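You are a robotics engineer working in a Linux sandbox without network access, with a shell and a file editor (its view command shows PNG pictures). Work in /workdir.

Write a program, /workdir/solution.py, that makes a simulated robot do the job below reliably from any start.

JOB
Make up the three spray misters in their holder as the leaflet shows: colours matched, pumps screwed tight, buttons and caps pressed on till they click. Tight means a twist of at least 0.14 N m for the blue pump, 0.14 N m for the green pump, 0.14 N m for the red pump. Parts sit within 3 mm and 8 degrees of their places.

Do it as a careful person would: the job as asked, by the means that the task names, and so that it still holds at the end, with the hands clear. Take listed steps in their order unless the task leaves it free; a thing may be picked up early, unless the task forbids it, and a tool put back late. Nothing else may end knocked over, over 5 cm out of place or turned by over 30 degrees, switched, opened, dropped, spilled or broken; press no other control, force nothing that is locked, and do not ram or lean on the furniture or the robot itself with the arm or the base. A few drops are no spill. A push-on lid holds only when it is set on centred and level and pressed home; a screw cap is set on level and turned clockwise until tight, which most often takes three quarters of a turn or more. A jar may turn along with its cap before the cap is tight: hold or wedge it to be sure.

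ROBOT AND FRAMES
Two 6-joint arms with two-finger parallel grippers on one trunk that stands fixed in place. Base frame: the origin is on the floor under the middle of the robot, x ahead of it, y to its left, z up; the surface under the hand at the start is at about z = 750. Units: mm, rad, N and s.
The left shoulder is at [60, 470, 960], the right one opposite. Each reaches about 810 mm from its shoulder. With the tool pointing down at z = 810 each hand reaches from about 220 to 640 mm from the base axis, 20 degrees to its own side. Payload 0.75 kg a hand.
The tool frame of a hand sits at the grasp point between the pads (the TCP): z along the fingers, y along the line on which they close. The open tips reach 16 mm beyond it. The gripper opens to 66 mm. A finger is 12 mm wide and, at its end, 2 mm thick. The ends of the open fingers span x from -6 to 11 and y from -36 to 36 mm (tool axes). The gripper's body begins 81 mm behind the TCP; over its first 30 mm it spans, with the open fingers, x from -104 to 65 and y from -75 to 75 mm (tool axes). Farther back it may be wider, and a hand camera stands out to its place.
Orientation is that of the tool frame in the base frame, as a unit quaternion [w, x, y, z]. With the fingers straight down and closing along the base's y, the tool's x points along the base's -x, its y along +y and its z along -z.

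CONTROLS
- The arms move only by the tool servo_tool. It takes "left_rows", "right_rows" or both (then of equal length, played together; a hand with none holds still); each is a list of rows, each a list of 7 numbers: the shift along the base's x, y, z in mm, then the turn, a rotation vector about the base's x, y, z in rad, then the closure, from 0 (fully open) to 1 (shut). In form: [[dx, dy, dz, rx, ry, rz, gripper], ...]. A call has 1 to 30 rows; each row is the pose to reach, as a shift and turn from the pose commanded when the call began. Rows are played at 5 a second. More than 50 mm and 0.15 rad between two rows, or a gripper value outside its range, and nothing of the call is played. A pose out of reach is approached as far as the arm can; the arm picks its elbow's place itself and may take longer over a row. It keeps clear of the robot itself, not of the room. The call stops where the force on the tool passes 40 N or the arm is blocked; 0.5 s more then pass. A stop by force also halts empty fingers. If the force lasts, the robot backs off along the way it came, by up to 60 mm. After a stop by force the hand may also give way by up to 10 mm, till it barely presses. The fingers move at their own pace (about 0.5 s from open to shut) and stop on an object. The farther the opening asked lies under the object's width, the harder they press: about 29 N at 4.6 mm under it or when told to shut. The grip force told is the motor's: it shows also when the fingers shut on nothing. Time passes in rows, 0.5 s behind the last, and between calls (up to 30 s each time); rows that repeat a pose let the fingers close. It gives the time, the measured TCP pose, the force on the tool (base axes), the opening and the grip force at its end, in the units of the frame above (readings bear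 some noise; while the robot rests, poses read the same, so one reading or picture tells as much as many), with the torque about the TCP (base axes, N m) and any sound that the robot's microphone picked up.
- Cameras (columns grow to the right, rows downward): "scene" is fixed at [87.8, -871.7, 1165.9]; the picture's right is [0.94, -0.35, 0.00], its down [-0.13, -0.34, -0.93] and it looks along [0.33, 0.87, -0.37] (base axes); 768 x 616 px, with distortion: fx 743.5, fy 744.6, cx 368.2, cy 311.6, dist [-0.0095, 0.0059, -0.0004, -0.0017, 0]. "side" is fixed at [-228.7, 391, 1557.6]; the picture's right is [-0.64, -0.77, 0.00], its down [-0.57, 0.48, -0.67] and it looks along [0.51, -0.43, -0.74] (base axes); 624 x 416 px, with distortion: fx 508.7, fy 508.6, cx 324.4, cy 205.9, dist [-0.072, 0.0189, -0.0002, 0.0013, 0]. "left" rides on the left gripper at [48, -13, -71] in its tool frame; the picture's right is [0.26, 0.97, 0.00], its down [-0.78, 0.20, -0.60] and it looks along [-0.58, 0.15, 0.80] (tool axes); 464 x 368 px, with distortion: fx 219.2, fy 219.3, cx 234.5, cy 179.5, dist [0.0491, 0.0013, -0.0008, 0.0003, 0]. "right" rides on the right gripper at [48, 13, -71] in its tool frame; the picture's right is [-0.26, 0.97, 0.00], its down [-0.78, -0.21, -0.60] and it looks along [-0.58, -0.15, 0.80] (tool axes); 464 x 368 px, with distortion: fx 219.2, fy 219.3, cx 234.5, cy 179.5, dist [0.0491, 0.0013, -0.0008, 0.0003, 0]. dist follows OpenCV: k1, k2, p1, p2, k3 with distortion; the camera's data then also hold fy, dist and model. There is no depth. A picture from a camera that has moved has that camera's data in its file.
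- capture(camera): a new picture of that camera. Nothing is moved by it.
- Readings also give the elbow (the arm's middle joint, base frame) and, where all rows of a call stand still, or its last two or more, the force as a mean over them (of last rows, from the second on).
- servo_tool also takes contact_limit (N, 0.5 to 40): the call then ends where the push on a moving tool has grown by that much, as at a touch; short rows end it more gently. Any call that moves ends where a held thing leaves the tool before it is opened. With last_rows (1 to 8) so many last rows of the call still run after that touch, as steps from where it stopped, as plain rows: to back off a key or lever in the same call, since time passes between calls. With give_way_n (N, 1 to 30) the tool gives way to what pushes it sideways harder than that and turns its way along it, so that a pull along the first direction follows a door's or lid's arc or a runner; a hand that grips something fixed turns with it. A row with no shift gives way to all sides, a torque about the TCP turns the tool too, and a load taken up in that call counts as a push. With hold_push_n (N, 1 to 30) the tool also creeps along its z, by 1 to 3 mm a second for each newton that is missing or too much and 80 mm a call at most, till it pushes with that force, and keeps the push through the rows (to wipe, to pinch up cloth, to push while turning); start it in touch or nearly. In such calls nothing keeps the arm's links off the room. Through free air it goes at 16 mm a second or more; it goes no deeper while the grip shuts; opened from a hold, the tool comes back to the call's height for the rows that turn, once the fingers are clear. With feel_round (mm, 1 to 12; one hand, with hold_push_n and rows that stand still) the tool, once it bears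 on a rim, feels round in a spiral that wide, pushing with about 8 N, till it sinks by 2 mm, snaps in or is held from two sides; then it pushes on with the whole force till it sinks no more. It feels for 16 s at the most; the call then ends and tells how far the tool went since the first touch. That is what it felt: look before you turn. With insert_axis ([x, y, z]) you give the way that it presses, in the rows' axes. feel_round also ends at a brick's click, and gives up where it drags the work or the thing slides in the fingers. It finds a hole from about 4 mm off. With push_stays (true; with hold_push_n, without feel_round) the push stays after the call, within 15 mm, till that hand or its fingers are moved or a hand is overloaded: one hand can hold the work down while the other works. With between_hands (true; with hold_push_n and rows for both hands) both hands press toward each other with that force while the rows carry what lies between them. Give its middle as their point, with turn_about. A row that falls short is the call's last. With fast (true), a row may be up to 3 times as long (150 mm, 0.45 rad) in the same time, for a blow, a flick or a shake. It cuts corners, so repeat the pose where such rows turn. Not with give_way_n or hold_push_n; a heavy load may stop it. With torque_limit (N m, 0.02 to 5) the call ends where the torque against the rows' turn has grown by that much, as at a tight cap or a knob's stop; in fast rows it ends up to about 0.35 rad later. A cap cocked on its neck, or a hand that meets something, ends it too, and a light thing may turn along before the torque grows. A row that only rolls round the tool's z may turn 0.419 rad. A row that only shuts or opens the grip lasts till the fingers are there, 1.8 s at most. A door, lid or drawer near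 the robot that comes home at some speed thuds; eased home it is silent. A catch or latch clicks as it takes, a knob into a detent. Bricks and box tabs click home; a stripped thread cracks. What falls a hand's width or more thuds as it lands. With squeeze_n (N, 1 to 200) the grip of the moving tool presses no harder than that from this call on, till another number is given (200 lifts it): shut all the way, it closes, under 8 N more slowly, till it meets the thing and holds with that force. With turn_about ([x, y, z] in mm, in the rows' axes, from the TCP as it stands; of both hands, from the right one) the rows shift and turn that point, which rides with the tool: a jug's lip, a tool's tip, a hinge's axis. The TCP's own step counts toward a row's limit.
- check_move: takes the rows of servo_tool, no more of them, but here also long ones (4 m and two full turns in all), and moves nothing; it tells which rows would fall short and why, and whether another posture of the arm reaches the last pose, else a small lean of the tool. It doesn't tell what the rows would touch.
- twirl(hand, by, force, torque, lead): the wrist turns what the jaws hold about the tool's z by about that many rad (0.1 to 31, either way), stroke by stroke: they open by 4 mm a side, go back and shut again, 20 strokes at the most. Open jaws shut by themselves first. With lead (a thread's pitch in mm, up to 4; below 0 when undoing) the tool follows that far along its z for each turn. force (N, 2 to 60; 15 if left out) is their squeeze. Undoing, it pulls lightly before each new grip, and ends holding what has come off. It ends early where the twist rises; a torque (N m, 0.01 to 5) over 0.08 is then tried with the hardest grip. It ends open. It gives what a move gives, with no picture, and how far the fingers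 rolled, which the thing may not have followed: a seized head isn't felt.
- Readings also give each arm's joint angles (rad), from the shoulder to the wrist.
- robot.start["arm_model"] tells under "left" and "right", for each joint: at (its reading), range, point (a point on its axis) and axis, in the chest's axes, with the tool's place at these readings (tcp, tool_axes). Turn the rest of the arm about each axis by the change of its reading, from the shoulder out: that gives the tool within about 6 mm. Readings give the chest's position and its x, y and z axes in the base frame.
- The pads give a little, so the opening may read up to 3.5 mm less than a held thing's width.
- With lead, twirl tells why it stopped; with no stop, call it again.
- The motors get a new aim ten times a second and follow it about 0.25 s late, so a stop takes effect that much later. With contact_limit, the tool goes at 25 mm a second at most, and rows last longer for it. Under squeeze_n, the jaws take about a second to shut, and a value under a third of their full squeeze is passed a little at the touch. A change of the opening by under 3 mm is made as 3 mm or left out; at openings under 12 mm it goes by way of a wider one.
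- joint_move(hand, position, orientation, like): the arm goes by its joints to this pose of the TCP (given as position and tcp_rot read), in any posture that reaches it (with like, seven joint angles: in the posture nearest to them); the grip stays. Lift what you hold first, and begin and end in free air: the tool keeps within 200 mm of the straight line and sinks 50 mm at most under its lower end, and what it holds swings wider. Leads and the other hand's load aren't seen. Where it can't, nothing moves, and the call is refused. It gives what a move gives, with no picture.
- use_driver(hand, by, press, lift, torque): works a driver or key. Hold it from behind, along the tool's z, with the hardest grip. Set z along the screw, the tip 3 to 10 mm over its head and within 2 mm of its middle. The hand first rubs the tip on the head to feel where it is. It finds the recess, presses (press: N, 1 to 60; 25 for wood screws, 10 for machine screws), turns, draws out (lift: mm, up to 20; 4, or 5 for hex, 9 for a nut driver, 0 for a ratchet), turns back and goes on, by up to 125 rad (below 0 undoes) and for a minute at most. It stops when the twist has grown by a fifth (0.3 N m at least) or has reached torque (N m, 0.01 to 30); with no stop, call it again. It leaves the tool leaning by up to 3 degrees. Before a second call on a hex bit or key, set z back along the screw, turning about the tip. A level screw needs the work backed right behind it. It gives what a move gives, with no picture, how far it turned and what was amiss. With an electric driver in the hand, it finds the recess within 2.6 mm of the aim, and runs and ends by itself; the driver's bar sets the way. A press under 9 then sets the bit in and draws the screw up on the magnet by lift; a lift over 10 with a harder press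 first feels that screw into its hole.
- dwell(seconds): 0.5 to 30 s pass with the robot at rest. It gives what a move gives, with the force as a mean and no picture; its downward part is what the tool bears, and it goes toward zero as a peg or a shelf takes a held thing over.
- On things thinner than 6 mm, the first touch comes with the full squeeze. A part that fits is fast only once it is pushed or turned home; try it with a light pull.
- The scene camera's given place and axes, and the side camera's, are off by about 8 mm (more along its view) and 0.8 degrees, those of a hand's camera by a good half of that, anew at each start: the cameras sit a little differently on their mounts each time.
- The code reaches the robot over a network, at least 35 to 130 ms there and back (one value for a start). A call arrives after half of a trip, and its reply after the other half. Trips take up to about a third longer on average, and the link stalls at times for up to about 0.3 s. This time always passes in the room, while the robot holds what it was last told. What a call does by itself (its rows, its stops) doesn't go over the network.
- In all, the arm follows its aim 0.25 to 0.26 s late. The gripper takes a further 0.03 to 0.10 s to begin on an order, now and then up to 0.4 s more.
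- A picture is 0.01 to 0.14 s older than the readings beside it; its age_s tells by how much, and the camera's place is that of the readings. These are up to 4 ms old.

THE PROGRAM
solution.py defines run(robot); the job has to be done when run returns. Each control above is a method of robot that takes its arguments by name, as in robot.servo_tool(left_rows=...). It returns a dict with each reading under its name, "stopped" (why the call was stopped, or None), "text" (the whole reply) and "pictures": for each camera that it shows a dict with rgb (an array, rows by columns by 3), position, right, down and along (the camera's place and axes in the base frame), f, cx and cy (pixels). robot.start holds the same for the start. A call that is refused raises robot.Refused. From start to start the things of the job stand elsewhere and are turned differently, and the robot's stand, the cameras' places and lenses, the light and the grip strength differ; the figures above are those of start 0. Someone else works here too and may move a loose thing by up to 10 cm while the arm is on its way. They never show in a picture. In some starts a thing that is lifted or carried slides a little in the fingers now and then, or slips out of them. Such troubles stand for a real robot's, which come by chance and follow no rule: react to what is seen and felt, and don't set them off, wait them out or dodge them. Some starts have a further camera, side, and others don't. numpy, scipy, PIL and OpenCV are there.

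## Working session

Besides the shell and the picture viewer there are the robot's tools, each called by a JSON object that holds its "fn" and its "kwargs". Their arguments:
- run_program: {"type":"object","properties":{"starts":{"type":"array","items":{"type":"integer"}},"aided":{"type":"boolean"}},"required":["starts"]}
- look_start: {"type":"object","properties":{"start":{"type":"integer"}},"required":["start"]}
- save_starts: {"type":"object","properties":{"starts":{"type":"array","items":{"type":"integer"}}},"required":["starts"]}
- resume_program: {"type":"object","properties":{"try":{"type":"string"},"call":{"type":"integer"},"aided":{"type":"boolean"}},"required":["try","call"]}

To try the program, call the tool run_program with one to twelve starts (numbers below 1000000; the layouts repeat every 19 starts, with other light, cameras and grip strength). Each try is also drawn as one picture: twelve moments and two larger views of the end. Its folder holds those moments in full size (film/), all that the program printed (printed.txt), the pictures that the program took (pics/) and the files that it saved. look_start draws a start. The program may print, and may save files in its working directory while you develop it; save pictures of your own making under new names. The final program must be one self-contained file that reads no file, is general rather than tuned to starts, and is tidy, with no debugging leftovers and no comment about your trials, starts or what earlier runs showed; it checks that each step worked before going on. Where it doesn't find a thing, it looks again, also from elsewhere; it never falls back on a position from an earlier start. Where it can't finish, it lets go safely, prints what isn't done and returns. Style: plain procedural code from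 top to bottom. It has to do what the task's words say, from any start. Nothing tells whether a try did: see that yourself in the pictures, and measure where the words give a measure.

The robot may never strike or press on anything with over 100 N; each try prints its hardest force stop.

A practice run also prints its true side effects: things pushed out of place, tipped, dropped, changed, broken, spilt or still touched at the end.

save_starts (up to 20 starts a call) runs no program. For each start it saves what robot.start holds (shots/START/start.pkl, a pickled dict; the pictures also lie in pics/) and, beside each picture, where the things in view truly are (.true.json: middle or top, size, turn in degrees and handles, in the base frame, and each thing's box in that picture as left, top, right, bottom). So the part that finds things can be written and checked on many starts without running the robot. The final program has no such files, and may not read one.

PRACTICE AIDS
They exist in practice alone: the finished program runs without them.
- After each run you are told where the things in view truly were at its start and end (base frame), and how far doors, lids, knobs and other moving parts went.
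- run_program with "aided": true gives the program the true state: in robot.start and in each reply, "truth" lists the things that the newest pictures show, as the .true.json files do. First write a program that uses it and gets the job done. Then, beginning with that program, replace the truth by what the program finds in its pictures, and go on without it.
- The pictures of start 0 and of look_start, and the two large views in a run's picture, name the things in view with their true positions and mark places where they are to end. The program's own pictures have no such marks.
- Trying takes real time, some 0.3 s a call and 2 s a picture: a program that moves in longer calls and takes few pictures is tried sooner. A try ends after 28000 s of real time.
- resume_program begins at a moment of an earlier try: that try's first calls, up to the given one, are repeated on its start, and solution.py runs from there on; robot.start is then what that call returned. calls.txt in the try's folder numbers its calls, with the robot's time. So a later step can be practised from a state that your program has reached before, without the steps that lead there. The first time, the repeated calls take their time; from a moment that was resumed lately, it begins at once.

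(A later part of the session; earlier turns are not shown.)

View /workdir/runs/015_start13/film.png

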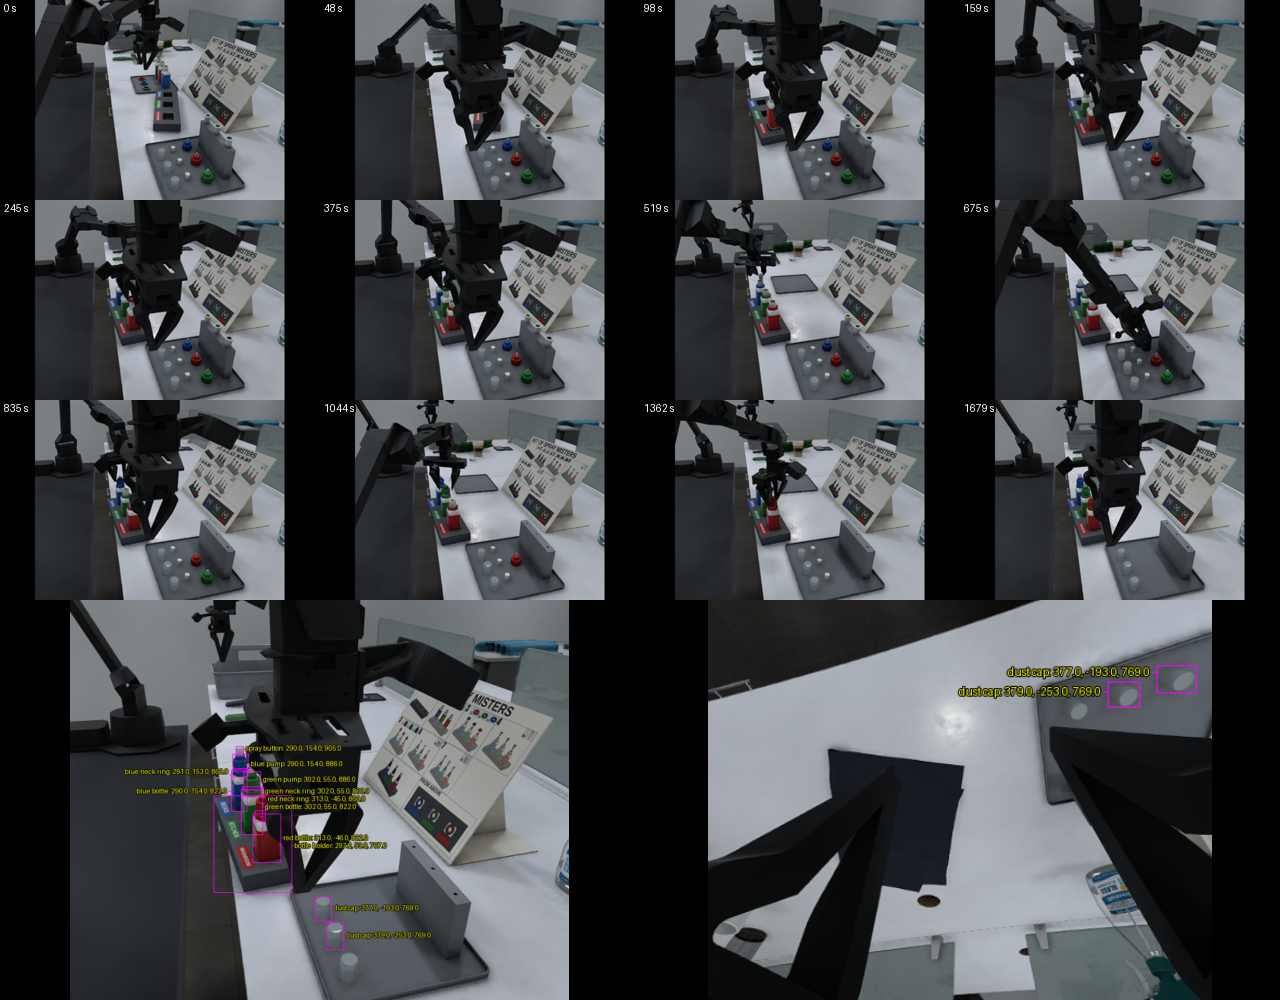

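```bash
cd /workdir; awk -F'[][]' '$2>=900 && $2<=1022' runs/015_start13/log.txt | cut -c1-230; awk -F'[][]' '$2>=1072' runs/015_start13/log.txt | cut -c1-230 | head -20
```

```text
[900] look r [307.1 -39.4 888.2] pumR:0.81 botR:0.94 rinR:0.96 
[900] TWIRL t: 1437.9 fingers rolled: 1.082 strokes: 3 stopped: the twist at the wrist rose to the torque asked for [ -0.1   0.1 104. ] [-4.5  3.1 -0.7] 2
[902] look r [310.2 -44.  920.3] pumR:0.82 botR:0.92 rinR:0.83 hol:0.79 
[902] CHECKPOINT button2
[902] plan but 2 right [40.1 30. ]
[904] look r [ 422.  -166.   822.3] but:0.82 but:0.83 
[908] look r [ 418.7 -170.2  797.3] but:0.71 cap:0.88 but:0.74 
[913] look r [ 419.6 -171.1  779.2] but:0.56 cap:0.72 but:0.74 
[917] gap 12.2
[918] look r [ 421.2 -176.6  776.2] cap:0.38 but:0.76 gap 12.2 held p=[ 2.8  0.  10.2] ax=[-29.  -0.]
[920] look r [ 420.4 -177.9  775.6] cap:0.37 but:0.74 gap 12.2 held p=[ 2.8  0.  10.2] ax=[-29.  -0.]
[922] look r [285.4 146.3 917.2] but:0.94 pumB:0.31 botB:0.57 rinB:0.81 gap 12.2 held p=[-3.5  0.5  9. ] ax=[-30.7   1.5]
[923] look r [285.4 146.2 917.2] but:1.00 pumB:0.35 botB:0.55 rinB:0.84 gap 12.2 held p=[-3.8  0.8  9.5] ax=[-29.6   2.7]
[924] look r [285.4 146.1 917.2] but:1.00 pumB:0.31 botB:0.58 rinB:0.84 gap 12.2 held p=[-3.9  0.8  9.7] ax=[-29.   3.]
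[924] LOWERED but -1.0 [0.8 2.6 5.5]
[929]    step [-1.7 -0.5  0.4] drop 2.0 went 0.0 behind 9.0 F [ 2.   0.8 13.2]
[930]    step [-2.5 -1.4  0.5] drop 2.0 went -0.1 behind 10.8 F [ 3.5  4.6 14.1]
[931]    step [-2.7 -1.4  0.4] drop 2.0 went 0.1 behind 12.4 F [ 2.4  4.6 12.9]
[932]    step [-1.3 -0.3  0.5] drop 2.0 went 0.4 behind 13.6 F [ 2.1  2.1 14.4]
[933]    step [-0.6 -0.3  0.9] drop 2.0 went 0.1 behind 15.2 F [ 2.2  2.4 16.2]
[934]    step [-0.6 -0.5  1.1] drop 2.0 went 0.1 behind 16.8 F [ 2.2  0.2 16.4]
[935]    step [-0.8 -0.9  1.2] drop 2.0 went -0.0 behind 18.5 F [ 2.1  2.7 17.1]
[936]    step [-0.8 -0.9  1.2] drop 2.0 went 0.1 behind 20.1 F [ 1.6  0.8 18.4]
[937]    step [-0.6 -0.8  1.3] drop 2.0 went 0.1 behind 21.7 F [ 2.   2.1 19.5]
[938]    step [-0.8 -1.   1.4] drop 2.0 went 0.9 behind 22.5 F [ 1.   0.4 20.2]
[939]    step [-0.6 -0.6  2.2] drop 1.8 went 0.5 behind 23.5 F [ 1.5  0.9 20.4]
[940]    step [-0.3 -0.1  2.8] drop 1.8 went -0.0 behind 25.1 F [ 1.2 -2.3 21. ]
[941]    step [-0.4 -0.3  2.8] drop 1.8 went 0.2 behind 26.4 F [ 1.5  0.1 21.4]
[942]    step [-0.2 -0.9  3. ] drop 1.8 went 0.1 behind 27.8 F [ 1.5  0.1 22.6]
[943]    step [-0.3 -1.3  3.1] drop 1.8 went 0.1 behind 29.2 F [ 1.7  1.5 23.9]
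[944]    step [-0.2 -1.5  3.2] drop 1.8 went 1.5 behind 29.3 F [ 0.4 -0.1 25.2]
[945]    step [ 0.  -0.7  4.7] drop 1.8 went 0.0 behind 30.8 F [ 0.9 -0.8 24.7]
[946]    step [ 0.1 -0.9  4.7] drop 1.8 went 0.1 behind 32.3 F [ 1.3  0.5 26.3]
[947]    step [-0.  -1.2  4.8] drop 1.8 went 0.1 behind 33.6 F [ 1.4  1.5 26.9]
[948]    step [-0.  -1.1  4.9] drop 1.8 went 0.2 behind 35.0 F [ 1.3  0.1 27.5]
[949]    step [ 0.  -1.1  5.1] drop 1.8 went 0.1 behind 36.4 F [ 1.6 -0.4 27.1]
[950] STOPPED servo_tool stopped in row 2 (right hand): the force on the tool passed its limit at 40 N (the readings are from after the stop); the commanded pose is now the measured one | t: 1493.7 heard: thud stops so far: 1, the
[950] SETBACK blue button it has left the fingers
[955] look l [272.4 192.3 971.8] hol:0.74 pumB:0.84 botB:0.90 rinB:0.65 
[955] plan but 2 right [48.7 30. ]
[958] look r [ 420.4 -231.3  829.5] but:0.91 cap:0.69 
[963] look r [ 421.  -226.8  796.8] but:0.74 cap:0.80 cap:0.56 but:0.58 
[967] look r [ 417.7 -231.1  780.3] but:0.53 cap:0.76 but:0.76 cap:0.43 
[970] gap 12.8
[971] look r [ 419.4 -229.2  776.4] but:0.94 cap:0.71 cap:0.58 but:0.74 gap 12.8 held p=[2.4 0.3 9.1] ax=[-25.  -0.]
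[973] look r [ 421.  -227.8  808.8] but:0.76 cap:0.57 but:0.91 gap 12.8 held p=[2.5 0.3 8.9] ax=[-25.   -0.2]
[975] look r [290.3 159.1 942.1] but:0.89 pumB:0.91 rinB:0.95 gap 12.8 held p=[2.8 0.4 8.4] ax=[-25.    0.1]
[977] look r [289.8 156.4 937.9] but:0.88 pumB:0.86 rinB:0.77 gap 12.8 held p=[2.8 0.4 8.3] ax=[-25.    0.2]
[981] look r [287.6 154.9 931.4] but:0.82 pumB:0.97 rinB:0.80 gap 12.8 held p=[2.8 0.5 8.4] ax=[-25.1   0.2]
[985] look r [287.7 155.1 927.6] but:1.00 pumB:0.93 botB:0.97 rinB:0.75 gap 12.8 held p=[2.8 0.4 8.4] ax=[-25.   0.]
[992]    step [-0.3  0.1 -6.7] drop 1.8 went -0.0 behind 10.4 F [ 3.6 11.5  5.2]
[993]    step [-0.3  0.  -6.7] drop 1.8 went 0.1 behind 11.8 F [ 2.8 12.4  6.8]
[994]    step [-0.3 -0.1 -6.6] drop 1.8 went -0.0 behind 13.4 F [0.9 6.7 3.1]
[995]    step [-0.3 -0.1 -6.6] drop 1.8 went -0.1 behind 15.1 F [2.6 9.9 8.6]
[995] LOWERED but 6.8 [2.6 9.9 8.6]
[1000] look r [288.1 153.8 945.5] but:0.44 pumB:0.88 rinB:0.80 gap 12.8 held p=[2.8 0.4 8.4] ax=[-25.   0.]
[1002]    step [ -0.2  -0.5 -23.6] drop 4.7 went -10.0 behind 16.8 F [ -4.6 -12.   -1.7]
[1003]    step [  4.6  -1.3 -33.6] drop 6.0 went 0.8 behind 21.1 F [0.3 2.6 2.1]
[1003] LOWERED but 32.8 [0.3 2.6 2.1]
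[1005] look r [290.7 158.2 944.7] but:0.61 pumB:0.80 rinB:0.75 gap 12.8 held p=[ 6.6  0.5 13.5] ax=[-22.2   0.2]
[1006] look r [290.7 158.2 944.7] but:0.57 pumB:0.80 rinB:0.71 gap 12.8 held p=[ 6.   0.7 15.6] ax=[-21.5   1.3]
[1008] look r [289.8 155.4 927.2] but:0.91 pumB:0.96 rinB:0.75 gap 12.8 held p=[3.  0.7 8.4] ax=[-22.2   2. ]
[1009] look r [289.8 155.4 927.2] but:0.94 pumB:0.96 rinB:0.75 gap 12.8 held p=[3.  0.7 8.4] ax=[-22.1   1.9]
[1016] LOWERED but 1.2 [ 3.5 11.6  3.5]
[1022] SOUND ['heard: snap']
[1022] PRESSED -0.4 [ 2.3 10.1  7.7]
[1072] look r [301.6  56.5 944.6] but:0.82 pumG:0.89 botG:0.90 rinG:0.92 hol:0.73 
[1072] SEATED but 0.9 -0.3 ([330.0, 72.0, 791.0], 9.0, 180, [784.0, 799.0])
[1072] CHECKPOINT button0
[1074] look r [ 394.8 -189.4  970.2] botR:0.96 rinR:0.70 cap:0.79 
[1076] look r [ 420.9 -205.   964.3] cap:0.72 cap:0.82 
[1078] look r [ 382.9 -159.2  965.6] cap:0.73 
[1081] look l [ 313.   135.  1029.4] hol:0.84 but:1.00 but:1.00 pumB:0.88 
[1083] look l [ 309.4  384.2 1043.7]  
[1085] look l [ 447.8  443.7 1032. ]  
[1087] look l [ 449.8  212.3 1029.1]  
[1087] SETBACK red button it is out of reach
[1089] SETBACK red button it is out of reach
[1091] SETBACK red button it is out of reach
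[1093] SETBACK red button it is out of reach
[1095] SETBACK red button it is out of reach
[1097] SETBACK red button it is out of reach
[1099] SETBACK red button it is out of reach
```

```bash
cd /workdir; grep -v -e " look " -e CHECKP -e "  step" -e STOPPED\ twirl runs/015_start10/log.txt | cut -c1-170 | grep -v -e "gap 2" -e "gap 3"; echo;  grep -v -e " look " -e CHECKP -e "  step" runs/015_start8/log.txt | cut -c1-200
```

```text
[11] FOUND hol[297,-124]2/0 pumR[344,-493]4/0 pumG[342,-565]4/0 pumB[346,-422]4/0 tub[401,-433]2/0 tub[400,-495]2/0 but[298,-421]1/0 but[294,-543]2/0 cap[251,-441]1/0 cap
[22] FOUND hol[295,-125]6/0 pumR[344,-493]4/0 pumG[342,-565]4/0 pumB[345,-422]4/0 tub[401,-433]2/0 tub[400,-494]2/0 but[297,-422]1/0 but[294,-543]2/0 cap[251,-441]1/0 cap
[22] plan botR 1 left [301.3  20. ]
[63] LOWERED botR 18.7 [ 2.7 -7.1 10. ]
[84] LOWERED botR -0.7 [  5.3 -13.4   1.4]
[87] plan botR 0 right [55.1  0. ]
[133] LOWERED botR 0.7 [1.4 1.  9.3]
[138] SEATED botR 1.1 2.7 ([314.0, -223.0, 822.0], -81.0, 0, [762.0, 882.0])
[138] plan botG 1 left [295.1  20. ]
[177] LOWERED botG 21.2 [ 3.4 -8.1  8.9]
[201] LOWERED botG -0.5 [ 4.4 -9.8  4.2]
[204] SEATED botG 0.1 1.5 ([299.0, -124.0, 822.0], -83.0, 0, [762.0, 882.0])
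[204] plan botB 2 left [-50.3   0. ]
[248] LOWERED botB -0.1 [ 1.8 -3.6  2.1]
[251] SEATED botB 0.3 2.2 ([284.0, -25.0, 822.0], -83.0, 0, [762.0, 882.0])
[255] plan rinR 1 left [-46.6  20. ]
[297] LOWERED rinR 1.6 [-0.5  3.4  2.1]
[300] plan rinR 0 right [55.  0.]
[346] LOWERED rinR 1.6 [0.4 1.1 2.1]
[349] SEATED rinR 0.2 0.5 ([314.0, -223.0, 860.0], -126.0, 0, [856.0, 865.0])
[349] plan rinG 1 right [71. 10.]
[389] LOWERED rinG 0.7 [1.  0.9 1.7]
[392] SEATED rinG 0.3 0.4 ([299.0, -124.0, 860.0], -113.0, 0, [856.0, 865.0])
[395] plan rinB 2 left [-54.8   0. ]
[399] SETBACK blue ring it is not where it was
[403] plan rinB 2 left [-48.2   0. ]
[440] LOWERED rinB 1.2 [ 1.9 -2.4  2.2]
[443] SEATED rinB 0.7 1.4 ([284.0, -24.0, 860.0], -104.0, 0, [856.0, 865.0])
[443] plan tub 2 right [5.9 0. ]
[496] LOWERED tub 3.4 [-1.2 -0.2  2.5]
[499] SEATED tub 0.1 3.1 ([285.0, -26.0, 827.0], -41.0, 0, [770.0, 885.0])
[499] plan tub 1 right [-4.2  0. ]
[554] LOWERED tub 3.3 [-0.3  1.2  2.8]
[557] SEATED tub 0.0 1.8 ([300.0, -125.0, 827.0], -13.0, 0, [770.0, 885.0])
[559] plan tub 0 right [-14.   0.]
[615] LOWERED tub 2.9 [-0.2  1.4  2.5]
[618] SEATED tub 0.0 2.8 ([315.0, -223.0, 827.0], -27.0, 0, [770.0, 885.0])
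[618] plan pumB 2 right [354.3   0. ]
[650] LOWERED pumB 10.3 [2.  4.2 9. ]
[654] SEATED pumB 0.5 5.6 ([284.0, -25.0, 892.0], -3.0, 0, [874.0, 911.0])
[664] TWIRL t: 726.0 fingers rolled: 4.992 strokes: 3 [  0.3   0.4 109.4] [ 1.1 -0.5  4.1] 0
[680] TWIRL t: 768.0 fingers rolled: 4.992 strokes: 4 [  0.3   0.3 106.8] [ 2.3 -1.1  2.1] 0
[695] TWIRL t: 817.1 fingers rolled: 4.276 strokes: 4 stopped: the twist at the wrist rose to the torque asked for [  0.3   0.3 105.3] [ 1.5 -2.   1. ] 1
[711] TWIRL t: 867.1 fingers rolled: 1.257 strokes: 3 stopped: the twist at the wrist rose to the torque asked for [  0.3   0.3 105.7] [ 1.3 -0.4  3.7] 2
[713] plan pumG 1 right [-3.3  0. ]
[749] LOWERED pumG 4.3 [-0.2 -0.4  4.2]
[752] SEATED pumG 0.6 6.4 ([299.0, -124.0, 892.0], -29.0, 0, [874.0, 911.0])
[763] TWIRL t: 945.5 fingers rolled: 4.992 strokes: 3 [  0.3   0.2 109.1] [0.3 2.2 3.2] 0
[779] TWIRL t: 980.5 fingers rolled: 4.992 strokes: 3 [  0.2   0.3 106.4] [0.8 0.4 1.6] 0
[794] TWIRL t: 1020.0 fingers rolled: 3.002 strokes: 4 stopped: the twist at the wrist rose to the torque asked for [  0.2   0.2 105. ] [ 0.1 -1.6 -0.6] 1
[809] TWIRL t: 1051.3 fingers rolled: 1.152 strokes: 3 stopped: the twist at the wrist rose to the torque asked for [  0.2   0.2 104.7] [-1.2  3.3  0.6] 2
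[811] plan pumR 0 right [-4.6  0. ]
[847] LOWERED pumR 5.1 [1.8 1.8 8.4]
[851] SEATED pumR 0.6 6.4 ([300.0, -124.0, 886.0], -28.0, 0, [868.0, 905.0])
[863] TWIRL t: 1139.7 fingers rolled: 4.992 strokes: 3 [  0.4   0.2 108.9] [ 1.9 -4.2  1.9] 0
[876] TWIRL t: 1183.5 fingers rolled: 4.992 strokes: 3 [  0.4   0.1 106.3] [ 0.9 -0.7  3.3] 0
[889] TWIRL t: 1238.0 fingers rolled: 3.002 strokes: 5 stopped: the twist at the wrist rose to the torque asked for [  0.4   0.1 105.2] [ 1.2  0.8 -0.2] 1
[904] TWIRL t: 1264.3 fingers rolled: 1.082 strokes: 3 stopped: the twist at the wrist rose to the torque asked for [  0.4   0.  104.8] [-2.2  3.6  1. ] 2
[906] plan but 2 right [11.7  0. ]
[922] gap 13.2
[929] SETBACK blue button the holder has been moved
[946] LOWERED but 0.5 [0.9 2.6 6.4]
[947] SOUND ['heard: snap']
[947] PRESSED -0.3 [1.1 1.7 8.9]
[951] SEATED but 1.1 0.2 ([285.0, -24.0, 905.0], -32.0, 0, [898.0, 913.0])
[951] plan but 1 right [-16.9   0. ]
[966] gap 13.3
[985] LOWERED but 1.2 [0.1 0.4 5.9]
[987] SOUND ['heard: snap']
[987] PRESSED 0.1 [ 0.   0.8 12.4]
[991] SEATED but 1.4 2.9 ([285.0, -24.0, 905.0], -32.0, 0, [898.0, 913.0])
[991] plan but 0 right [23.2  0. ]
[995] SETBACK red button it is not where it was
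[1001] plan but 0 right [35.6  0. ]
[1002] STOPPED servo_tool stopped in row 13 (right hand): the force on the tool passed its limit at 48 N (the readings are from after the stop); the commanded pose is now
[1002] SETBACK red button stopped in row 13 (right hand): the force on the tool passed its limit at 48 N (the readings are from after the stop); the commanded pose is now
[1004] plan but 0 right [35.6  0. ]
[1008] SETBACK red button it is not where it was
[1016] plan but 0 right [17.7  0. ]
[1017] STOPPED servo_tool stopped in row 13 (right hand): the force on the tool passed its limit at 47 N (the readings are from after the stop); the commanded pose is now
[1017] SETBACK red button stopped in row 13 (right hand): the force on the tool passed its limit at 47 N (the readings are from after the stop); the commanded pose is now
[1019] plan but 0 right [17.7  0. ]
[1020] STOPPED servo_tool stopped in row 9 (right hand): the force on the tool passed its limit at 48 N (the readings are from after the stop); the commanded pose is now 
[1020] SETBACK red button stopped in row 9 (right hand): the force on the tool passed its limit at 48 N (the readings are from after the stop); the commanded pose is now 
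[1022] plan but 0 right [17.7  0. ]
[1023] STOPPED servo_tool stopped in row 9 (right hand): the force on the tool passed its limit at 51 N (the readings are from after the stop); the commanded pose is now 
[1023] SETBACK red button stopped in row 9 (right hand): the force on the tool passed its limit at 51 N (the readings are from after the stop); the commanded pose is now 
[1025] plan but 0 right [17.7  0. ]
[1026] STOPPED servo_tool stopped in row 9 (right hand): the force on the tool passed its limit at 50 N (the readings are from after the stop); the commanded pose is now 
[1026] SETBACK red button stopped in row 9 (right hand): the force on the tool passed its limit at 50 N (the readings are from after the stop); the commanded pose is now 

[11] FOUND hol[501,41]6/0 pumR[544,-264]8/0 pumG[549,-335]6/0 pumB[540,-194]6/0 tub[608,12]1/1 but[499,-317]4/0 but[495,-257]4/0 cap[449,-222]2/0 cap[453,-282]4/0 cap[457,-342]4/0 tub[600,-261]1/0 tub
[22] FOUND hol[497,42]12/0 pumR[543,-262]8/0 pumG[548,-333]6/0 pumB[538,-192]8/0 but[498,-316]4/0 but[494,-255]6/0 cap[447,-221]4/0 cap[452,-281]6/0 cap[456,-341]4/0 tub[598,-258]1/0 tub[598,-258]1/0 
[22] DRAG left [497.1  42.4  -0.1] [ -48.  -120.     0.2] 1040 602 edge 315.0 [-97.   37.5  38. ]
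[39] DRAGGED 26.3 [485.5 -40.5 750. ] 8.85797275212596 [-0.9 18.   4.7]
[42] HOLDER [483.3 -37.3 750. ] 13.858750501788544 ([472.0, -29.0, 767.0], 14.0, 0, [750.0, 784.0])
[42] DRAG right [483.3 -37.3   0.2] [-126.   -36.     1.3] 959 36 edge 315.0 [-97.   37.5  38. ]
[53] SETBACK holder something is in the way of the hand
[55] DRAG right [484.6 -31.1   0.2] [-132.   -48.     1.3] 991 38 edge 315.0 [-97.   37.5  38. ]
[59] DRAG left [510.2  19.3   0.3] [-120.    12.    -1.5] 1068 294 edge 315.0 [-97.   37.5  38. ]
[77] DRAGGED 38.5 [420.4  42.1 750. ] -60.032835555559174 [-2.6  4.1 10.9]
[79] STOPPED servo_tool stopped in row 8 (left hand): the held thing left the tool; the commanded pose is now the measured one | t: 120.0 stopped in row 8 (left hand): the held thing left the tool; th
[79] SETBACK holder stopped in row 8 (left hand): the held thing left the tool; the commanded pose is now the measured one
[81] DRAG left [420.4  42.1  -1. ] [-66.  -48.   -0.6] 530 221 edge 315.0 [ 3.  37.5 38. ]
[85] DRAG left [466.9  71.3  -0.6] [-114. -156.   -1.] 855 36 edge 315.0 [-97.   37.5  38. ]
[102] DRAGGED 30.4 [399.6 -54.6 750. ] -81.6792405861192 [ 0.1 12.9  2.9]
[108] HOLDER [420.2 -57.3 750. ] -59.99482851170142 ([410.0, -50.0, 767.0], -60.0, 0, [750.0, 784.0])
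[108] plan botR 1 left [318.5  20. ]
[123] gap 21.0
[142] LOWERED botR -1.2 [ 5.4 -9.9  3.6]
[145] plan botR 0 right [48.8  0. ]
[162] gap 20.6
[182] LOWERED botR 24.3 [2.7 2.4 8.8]
[213] LOWERED botR 2.0 [5.8 3.7 9.3]
[217] SEATED botR 0.3 2.6 ([465.0, -134.0, 822.0], -59.0, 0, [762.0, 882.0])
[217] plan botG 1 left [57. 20.]
[232] gap 20.9
[262] LOWERED botG 0.2 [ 5.3 -6.1  1.6]
[265] SEATED botG 0.0 1.6 ([414.0, -47.0, 822.0], 122.0, 0, [762.0, 882.0])
[265] plan botB 2 left [-19.6   0. ]
[280] gap 21.2
[305] LOWERED botB 0.4 [-3.8  5.8  2.1]
[308] SEATED botB 0.7 2.3 ([363.0, 40.0, 822.0], -60.0, 0, [762.0, 882.0])
[308] plan rinR 1 left [-5.1 20. ]
[325] gap 34.3
[356] LOWERED rinR 1.6 [ 2.7 -4.2  2.8]
[359] plan rinR 0 right [48.7  0. ]
[379] gap 34.1
[411] LOWERED rinR 1.8 [4.2 2.7 9.6]
[416] SEATED rinR 0.4 1.3 ([466.0, -134.0, 860.0], -153.0, 0, [856.0, 865.0])
[416] plan rinG 1 left [-23.7  20. ]
[433] gap 34.4
[461] LOWERED rinG 1.5 [ 1.7 -1.6  3.6]
[464] SEATED rinG 0.2 1.1 ([415.0, -48.0, 860.0], -120.0, 0, [856.0, 865.0])
[464] plan rinB 2 left [-14.9   0. ]
[479] gap 33.7
[497] LOWERED rinB 22.0 [ 3.1 -5.2 11.6]
[528] LOWERED rinB 1.1 [-3.5  4.8 -0.1]
[531] SEATED rinB 0.9 0.3 ([364.0, 38.0, 860.0], -123.0, 0, [856.0, 865.0])
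[531] plan tub 2 right [20.8 20. ]
[536] SETBACK blue tube it is not where it was
[538] plan tub 2 right [20.9 20. ]
[542] SETBACK blue tube it is not where it was
[546] plan tub 2 right [17.6 20. ]
[561] gap 20.2
[600] LOWERED tub 1.6 [1.1 1.8 2.1]
[603] SEATED tub 0.1 1.5 ([363.0, 39.0, 827.0], -5.0, 0, [770.0, 885.0])
[603] plan tub 1 right [23.5 10. ]
[618] gap 20.2
[659] LOWERED tub 2.9 [-0.4 -0.7  2.3]
[662] SEATED tub 0.0 3.2 ([415.0, -47.0, 827.0], -57.0, 0, [770.0, 885.0])
[662] plan tub 0 right [11.7 10. ]
[677] gap 0.3
[678] SETBACK red tube the fingers have missed it
[682] plan tub 0 right [11.4 10. ]
[697] gap 20.3
[739] LOWERED tub 3.0 [0.2 0.6 1.5]
[742] SEATED tub 0.0 3.1 ([465.0, -133.0, 827.0], -26.0, 0, [770.0, 885.0])
[742] SETBACK blue pump it is out of reach
[744] SETBACK blue pump it is out of reach
[746] SETBACK blue pump it is out of reach
[748] SETBACK blue pump it is out of reach
[750] SETBACK blue pump it is out of reach
[752] SETBACK blue pump it is out of reach
[754] SETBACK blue pump it is out of reach
```

```bash
cd /workdir; awk -F'[][]' '$2>=904 && $2<=1030' runs/015_start10/log.txt | cut -c1-200; head -2 runs/015_start10/log.txt >/dev/null; grep FOUND runs/015_start10/log.txt
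```

```text
[904] look r [ 314.  -220.7  889.7] pumR:0.81 botR:0.93 rinR:0.96 
[904] TWIRL t: 1264.3 fingers rolled: 1.082 strokes: 3 stopped: the twist at the wrist rose to the torque asked for [  0.4   0.  104.8] [-2.2  3.6  1. ] 2
[906] look r [ 316.7 -223.6  920.8] pumR:0.90 botR:0.97 rinR:1.00 hol:0.82 
[906] CHECKPOINT button2
[906] plan but 2 right [11.7  0. ]
[908] look r [ 294.7 -419.4  826.4] but:1.00 cap:0.66 cap:0.62 but:0.81 
[912] look r [ 296.1 -420.3  799.5] but:1.00 cap:0.70 but:0.42 
[918] look r [ 298.2 -420.   779.8] but:0.88 cap:0.83 
[922] gap 13.2
[923] look r [ 298.1 -419.5  775.3] but:1.00 cap:0.83 gap 13.2 held p=[3.4 0.3 9.7] ax=[-0.5 -0.2]
[925] look r [ 295.6 -422.9  806. ] but:0.79 cap:0.69 cap:0.68 but:0.76 gap 13.2 held p=[3.5 0.4 9.6] ax=[-0.6 -0.2]
[927] look r [294.6 -16.3 939.2] but:0.93 pumB:0.86 botB:0.52 rinB:1.00 gap 13.2 held p=[3.5 0.4 9.6] ax=[-0.4 -0.3]
[929] look r [ 281.  -153.5  958.9] but:0.93 hol:0.82 botG:0.87 gap 13.2 held p=[3.7 0.4 9.5] ax=[-0.3 -0.5]
[929] SETBACK blue button the holder has been moved
[932] look r [288.6 -21.  941.9] but:0.93 pumB:0.83 botB:0.58 rinB:1.00 gap 13.2 held p=[3.7 0.4 9.4] ax=[-0.2 -0.5]
[934] look r [290.2 -22.9 936.8] but:0.93 pumB:0.71 botB:0.77 rinB:1.00 gap 13.2 held p=[3.8 0.4 9.3] ax=[-0.1 -0.6]
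[938] look r [290.6 -22.1 932.2] but:0.86 pumB:0.75 botB:0.71 rinB:1.00 gap 13.2 held p=[3.8 0.4 9.3] ax=[-0.  -0.7]
[941] look r [289.9 -22.7 927.6] but:0.93 botB:0.81 rinB:1.00 gap 13.2 held p=[3.9 0.4 9.2] ax=[ 0.1 -0.7]
[946] LOWERED but 0.5 [0.9 2.6 6.4]
[947] SOUND ['heard: snap']
[947] PRESSED -0.3 [1.1 1.7 8.9]
[951] look r [292.7 -23.9 946.3] but:0.94 pumB:0.69 botB:0.74 rinB:1.00 
[951] SEATED but 1.1 0.2 ([285.0, -24.0, 905.0], -32.0, 0, [898.0, 913.0])
[951] CHECKPOINT button1
[951] plan but 1 right [-16.9   0. ]
[953] look r [ 282.8 -533.5  826.3] but:0.97 cap:0.68 cap:0.67 
[957] look r [ 296.1 -541.3  801.3] but:0.94 cap:0.60 cap:0.86 
[962] look r [ 295.2 -541.7  781.5] but:0.76 cap:0.66 
[966] gap 13.3
[967] look r [ 295.4 -541.9  775.9] but:1.00 cap:0.62 cap:0.69 gap 13.3 held p=[ 2.7  0.1 10. ] ax=[ 0.3 -0.2]
[969] look r [ 283.1 -537.4  804.2] but:0.80 cap:0.79 cap:0.69 gap 13.3 held p=[2.8 0.2 9.6] ax=[ 0.2 -0.2]
[971] look r [ 307.5 -122.6  944.1] but:0.88 pumG:0.91 botG:0.94 rinG:1.00 hol:0.81 gap 13.3 held p=[2.9 0.4 9.5] ax=[ 0.1 -0.3]
[973] look r [ 305.1 -124.4  937.2] but:0.93 pumG:0.86 botG:0.90 rinG:0.96 hol:0.81 gap 13.3 held p=[3.  0.4 9.4] ax=[ 0.2 -0.4]
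[977] look r [ 304.4 -124.7  932.3] but:0.94 pumG:0.83 botG:0.94 rinG:0.96 hol:0.82 gap 13.3 held p=[3.  0.5 9.3] ax=[ 0.1 -0.4]
[981] look r [ 304.3 -125.1  928.6] but:1.00 botG:0.94 rinG:1.00 hol:0.81 gap 13.3 held p=[3.1 0.5 9.2] ax=[ 0.1 -0.4]
[985] LOWERED but 1.2 [0.1 0.4 5.9]
[987] SOUND ['heard: snap']
[987] PRESSED 0.1 [ 0.   0.8 12.4]
[991] look r [ 306.1 -125.4  947.4] but:0.94 pumG:0.86 botG:0.90 rinG:1.00 hol:0.81 
[991] SEATED but 1.4 2.9 ([285.0, -24.0, 905.0], -32.0, 0, [898.0, 913.0])
[991] CHECKPOINT button0
[991] plan but 0 right [23.2  0. ]
[993] look r [ 468.9 -289.8  819.7] but:0.12 
[995] look r [ 470.8 -293.   803.9] but:0.15 
[995] SETBACK red button it is not where it was
[999] look r [ 441.7 -305.5  963.9]  
[1001] look r [ 460.9 -326.4  964.2] botR:0.94 rinR:0.61 
[1001] plan but 0 right [35.6  0. ]
[1002] STOPPED servo_tool stopped in row 13 (right hand): the force on the tool passed its limit at 48 N (the readings are from after the stop); the commanded pose is now the measured one | t: 1375.2 
[1002] SETBACK red button stopped in row 13 (right hand): the force on the tool passed its limit at 48 N (the readings are from after the stop); the commanded pose is now the measured one
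[1004] plan but 0 right [35.6  0. ]
[1006] look r [ 521.8 -145.5  828.3] but:0.38 
[1008] look r [ 521.4 -146.7  814.7] but:0.24 
[1008] SETBACK red button it is not where it was
[1012] look r [ 492.8 -166.1  972.7]  
[1014] look r [ 520.7 -182.7  969.8]  
[1016] look r [ 485.4 -132.   978.1]  
[1016] plan but 0 right [17.7  0. ]
[1017] STOPPED servo_tool stopped in row 13 (right hand): the force on the tool passed its limit at 47 N (the readings are from after the stop); the commanded pose is now the measured one | t: 1399.9 
[1017] SETBACK red button stopped in row 13 (right hand): the force on the tool passed its limit at 47 N (the readings are from after the stop); the commanded pose is now the measured one
[1019] plan but 0 right [17.7  0. ]
[1020] STOPPED servo_tool stopped in row 9 (right hand): the force on the tool passed its limit at 48 N (the readings are from after the stop); the commanded pose is now the measured one | t: 1405.7 s
[1020] SETBACK red button stopped in row 9 (right hand): the force on the tool passed its limit at 48 N (the readings are from after the stop); the commanded pose is now the measured one
[1022] plan but 0 right [17.7  0. ]
[1023] STOPPED servo_tool stopped in row 9 (right hand): the force on the tool passed its limit at 51 N (the readings are from after the stop); the commanded pose is now the measured one | t: 1411.4 s
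[1023] SETBACK red button stopped in row 9 (right hand): the force on the tool passed its limit at 51 N (the readings are from after the stop); the commanded pose is now the measured one
[1025] plan but 0 right [17.7  0. ]
[1026] STOPPED servo_tool stopped in row 9 (right hand): the force on the tool passed its limit at 50 N (the readings are from after the stop); the commanded pose is now the measured one | t: 1417.1 s
[1026] SETBACK red button stopped in row 9 (right hand): the force on the tool passed its limit at 50 N (the readings are from after the stop); the commanded pose is now the measured one
[11] FOUND hol[297,-124]2/0 pumR[344,-493]4/0 pumG[342,-565]4/0 pumB[346,-422]4/0 tub[401,-433]2/0 tub[400,-495]2/0 but[298,-421]1/0 but[294,-543]2/0 cap[251,-441]1/0 cap[250,-502]1/0 cap[248,-563]2/0 but[472,-292]1/0
[22] FOUND hol[295,-125]6/0 pumR[344,-493]4/0 pumG[342,-565]4/0 pumB[345,-422]4/0 tub[401,-433]2/0 tub[400,-494]2/0 but[297,-422]1/0 but[294,-543]2/0 cap[251,-441]1/0 cap[250,-502]1/0 cap[249,-564]2/0 but[470,-291]1/0 rac[400,-464]0/0 rinG[258,115]2/0 botG[359,261]3/0 botR[358,184]3/0 botB[358,108]2/0
```

```bash
cd /workdir; awk -F'[][]' '$2<=110' runs/015_start8/log.txt | cut -c1-200; ls runs/015_start8 | head -60 | tr '\n' ' '
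```

```text
[11] FOUND hol[501,41]6/0 pumR[544,-264]8/0 pumG[549,-335]6/0 pumB[540,-194]6/0 tub[608,12]1/1 but[499,-317]4/0 but[495,-257]4/0 cap[449,-222]2/0 cap[453,-282]4/0 cap[457,-342]4/0 tub[600,-261]1/0 tub
[22] FOUND hol[497,42]12/0 pumR[543,-262]8/0 pumG[548,-333]6/0 pumB[538,-192]8/0 but[498,-316]4/0 but[494,-255]6/0 cap[447,-221]4/0 cap[452,-281]6/0 cap[456,-341]4/0 tub[598,-258]1/0 tub[598,-258]1/0 
[22] CHECKPOINT survey
[22] DRAG left [497.1  42.4  -0.1] [ -48.  -120.     0.2] 1040 602 edge 315.0 [-97.   37.5  38. ]
[24] look l [405.6  95.7 846.9] hol:0.97 rinG:0.68 
[29] look l [406.3  93.2 815.6] hol:0.92 
[39] DRAGGED 26.3 [485.5 -40.5 750. ] 8.85797275212596 [-0.9 18.   4.7]
[42] look l [344.4 -43.9 836.1] hol:0.98 
[42] HOLDER [483.3 -37.3 750. ] 13.858750501788544 ([472.0, -29.0, 767.0], 14.0, 0, [750.0, 784.0])
[42] DRAG right [483.3 -37.3   0.2] [-126.   -36.     1.3] 959 36 edge 315.0 [-97.   37.5  38. ]
[45] look r [372.6 -24.9 840.7] hol:1.00 
[48] look r [379.  -19.8 819.6] hol:0.13 
[53] SETBACK holder something is in the way of the hand
[55] DRAG right [484.6 -31.1   0.2] [-132.   -48.     1.3] 991 38 edge 315.0 [-97.   37.5  38. ]
[57] look r [378.4 -22.5 841.5] hol:0.16 
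[59] look r [448.9 -68.4 957.3] hol:0.16 but:0.94 pumB:1.00 
[59] DRAG left [510.2  19.3   0.3] [-120.    12.    -1.5] 1068 294 edge 315.0 [-97.   37.5  38. ]
[62] look l [403.2  31.6 843.6] hol:0.93 
[66] look l [408.5  31.1 819.2] hol:0.92 
[77] DRAGGED 38.5 [420.4  42.1 750. ] -60.032835555559174 [-2.6  4.1 10.9]
[79] STOPPED servo_tool stopped in row 8 (left hand): the held thing left the tool; the commanded pose is now the measured one | t: 120.0 stopped in row 8 (left hand): the held thing left the tool; th
[79] SETBACK holder stopped in row 8 (left hand): the held thing left the tool; the commanded pose is now the measured one
[81] DRAG left [420.4  42.1  -1. ] [-66.  -48.   -0.6] 530 221 edge 315.0 [ 3.  37.5 38. ]
[83] look l [455.2  54.6 847.4] hol:0.03 but:0.97 pumB:0.98 
[85] look l [396.9  67.6 965.8] hol:0.04 but:0.97 
[85] DRAG left [466.9  71.3  -0.6] [-114. -156.   -1.] 855 36 edge 315.0 [-97.   37.5  38. ]
[87] look l [406.1 156.6 852.3] hol:0.97 rinG:0.76 
[92] look l [405.1 154.2 819.8] hol:0.95 rinG:0.53 
[102] DRAGGED 30.4 [399.6 -54.6 750. ] -81.6792405861192 [ 0.1 12.9  2.9]
[105] look l [387.2  14.5 842.5] hol:0.06 but:0.35 cap:0.31 but:0.23 
[108] look r [369.8 -83.2 953.2] hol:0.12 cap:0.12 but:0.03 pumB:0.00 but:0.18 
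[108] HOLDER [420.2 -57.3 750. ] -59.99482851170142 ([410.0, -50.0, 767.0], -60.0, 0, [750.0, 784.0])
[108] CHECKPOINT bottle0
[108] plan botR 1 left [318.5  20. ]
calls.txt ck_bottle0.pkl ck_bottle1.pkl ck_bottle2.pkl ck_pump2.pkl ck_ring0.pkl ck_ring1.pkl ck_ring2.pkl ck_survey.pkl ck_tube0.pkl ck_tube1.pkl ck_tube2.pkl film film.png log.txt o0024.jpg o0029.jpg o0042.jpg o0045.jpg o0048.jpg o0057.jpg o0059.jpg o0062.jpg o0066.jpg o0083.jpg o0085.jpg o0087.jpg o0092.jpg o0105.jpg o0108.jpg o0111.jpg o0114.jpg o0120.jpg o0124.jpg o0126.jpg o0128.jpg o0130.jpg o0132.jpg o0133.jpg o0145.jpg o0148.jpg o0152.jpg o0159.jpg o0170.jpg o0172.jpg o0173.jpg o0178.jpg o0186.jpg o0188.jpg o0193.jpg o0201.jpg o0217.jpg o0220.jpg o0223.jpg o0228.jpg o0233.jpg o0235.jpg o0238.jpg o0242.jpg o0246.jpg 
```

```bash
cd /workdir; cat mont.py; R=runs/015_start8; python mont.py v/a.png 3 0.5 $R/o0024.jpg $R/o0042.jpg $R/o0045.jpg $R/o0048.jpg $R/o0059.jpg $R/o0066.jpg $R/o0083.jpg $R/o0092.jpg $R/o0105.jpg;  R=runs/015_start10; python mont.py v/b.png 3 0.5 $R/o0993.jpg $R/o1001.jpg $R/o1006.jpg $R/o1016.jpg $R/o0927.jpg $R/o0953.jpg
```

```text
import sys,cv2,numpy as np
def mont(ims,out,cols=2,scale=2,labels=None):
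    t=[]
    for k,i in enumerate(ims):
        if isinstance(i,str): i=cv2.imread(i)
        i=cv2.resize(i,None,fx=scale,fy=scale,interpolation=cv2.INTER_CUBIC if scale>1 else cv2.INTER_AREA)
        if labels: cv2.putText(i,str(labels[k]),(4,16),0,0.5,(0,255,255),1)
        t.append(i)
    h=max(i.shape[0] for i in t); w=max(i.shape[1] for i in t)
    t=[np.pad(i,((0,h-i.shape[0]),(0,w-i.shape[1]),(0,0))) for i in t]
    while len(t)%cols:t.append(t[0]*0)
    cv2.imwrite(out,np.vstack([np.hstack(t[k:k+cols]) for k in range(0,len(t),cols)]))
if __name__=='__main__':
    mont(sys.argv[4:],sys.argv[1],int(sys.argv[2]),float(sys.argv[3]),[a.split('/')[-1] for a in sys.argv[4:]])
```

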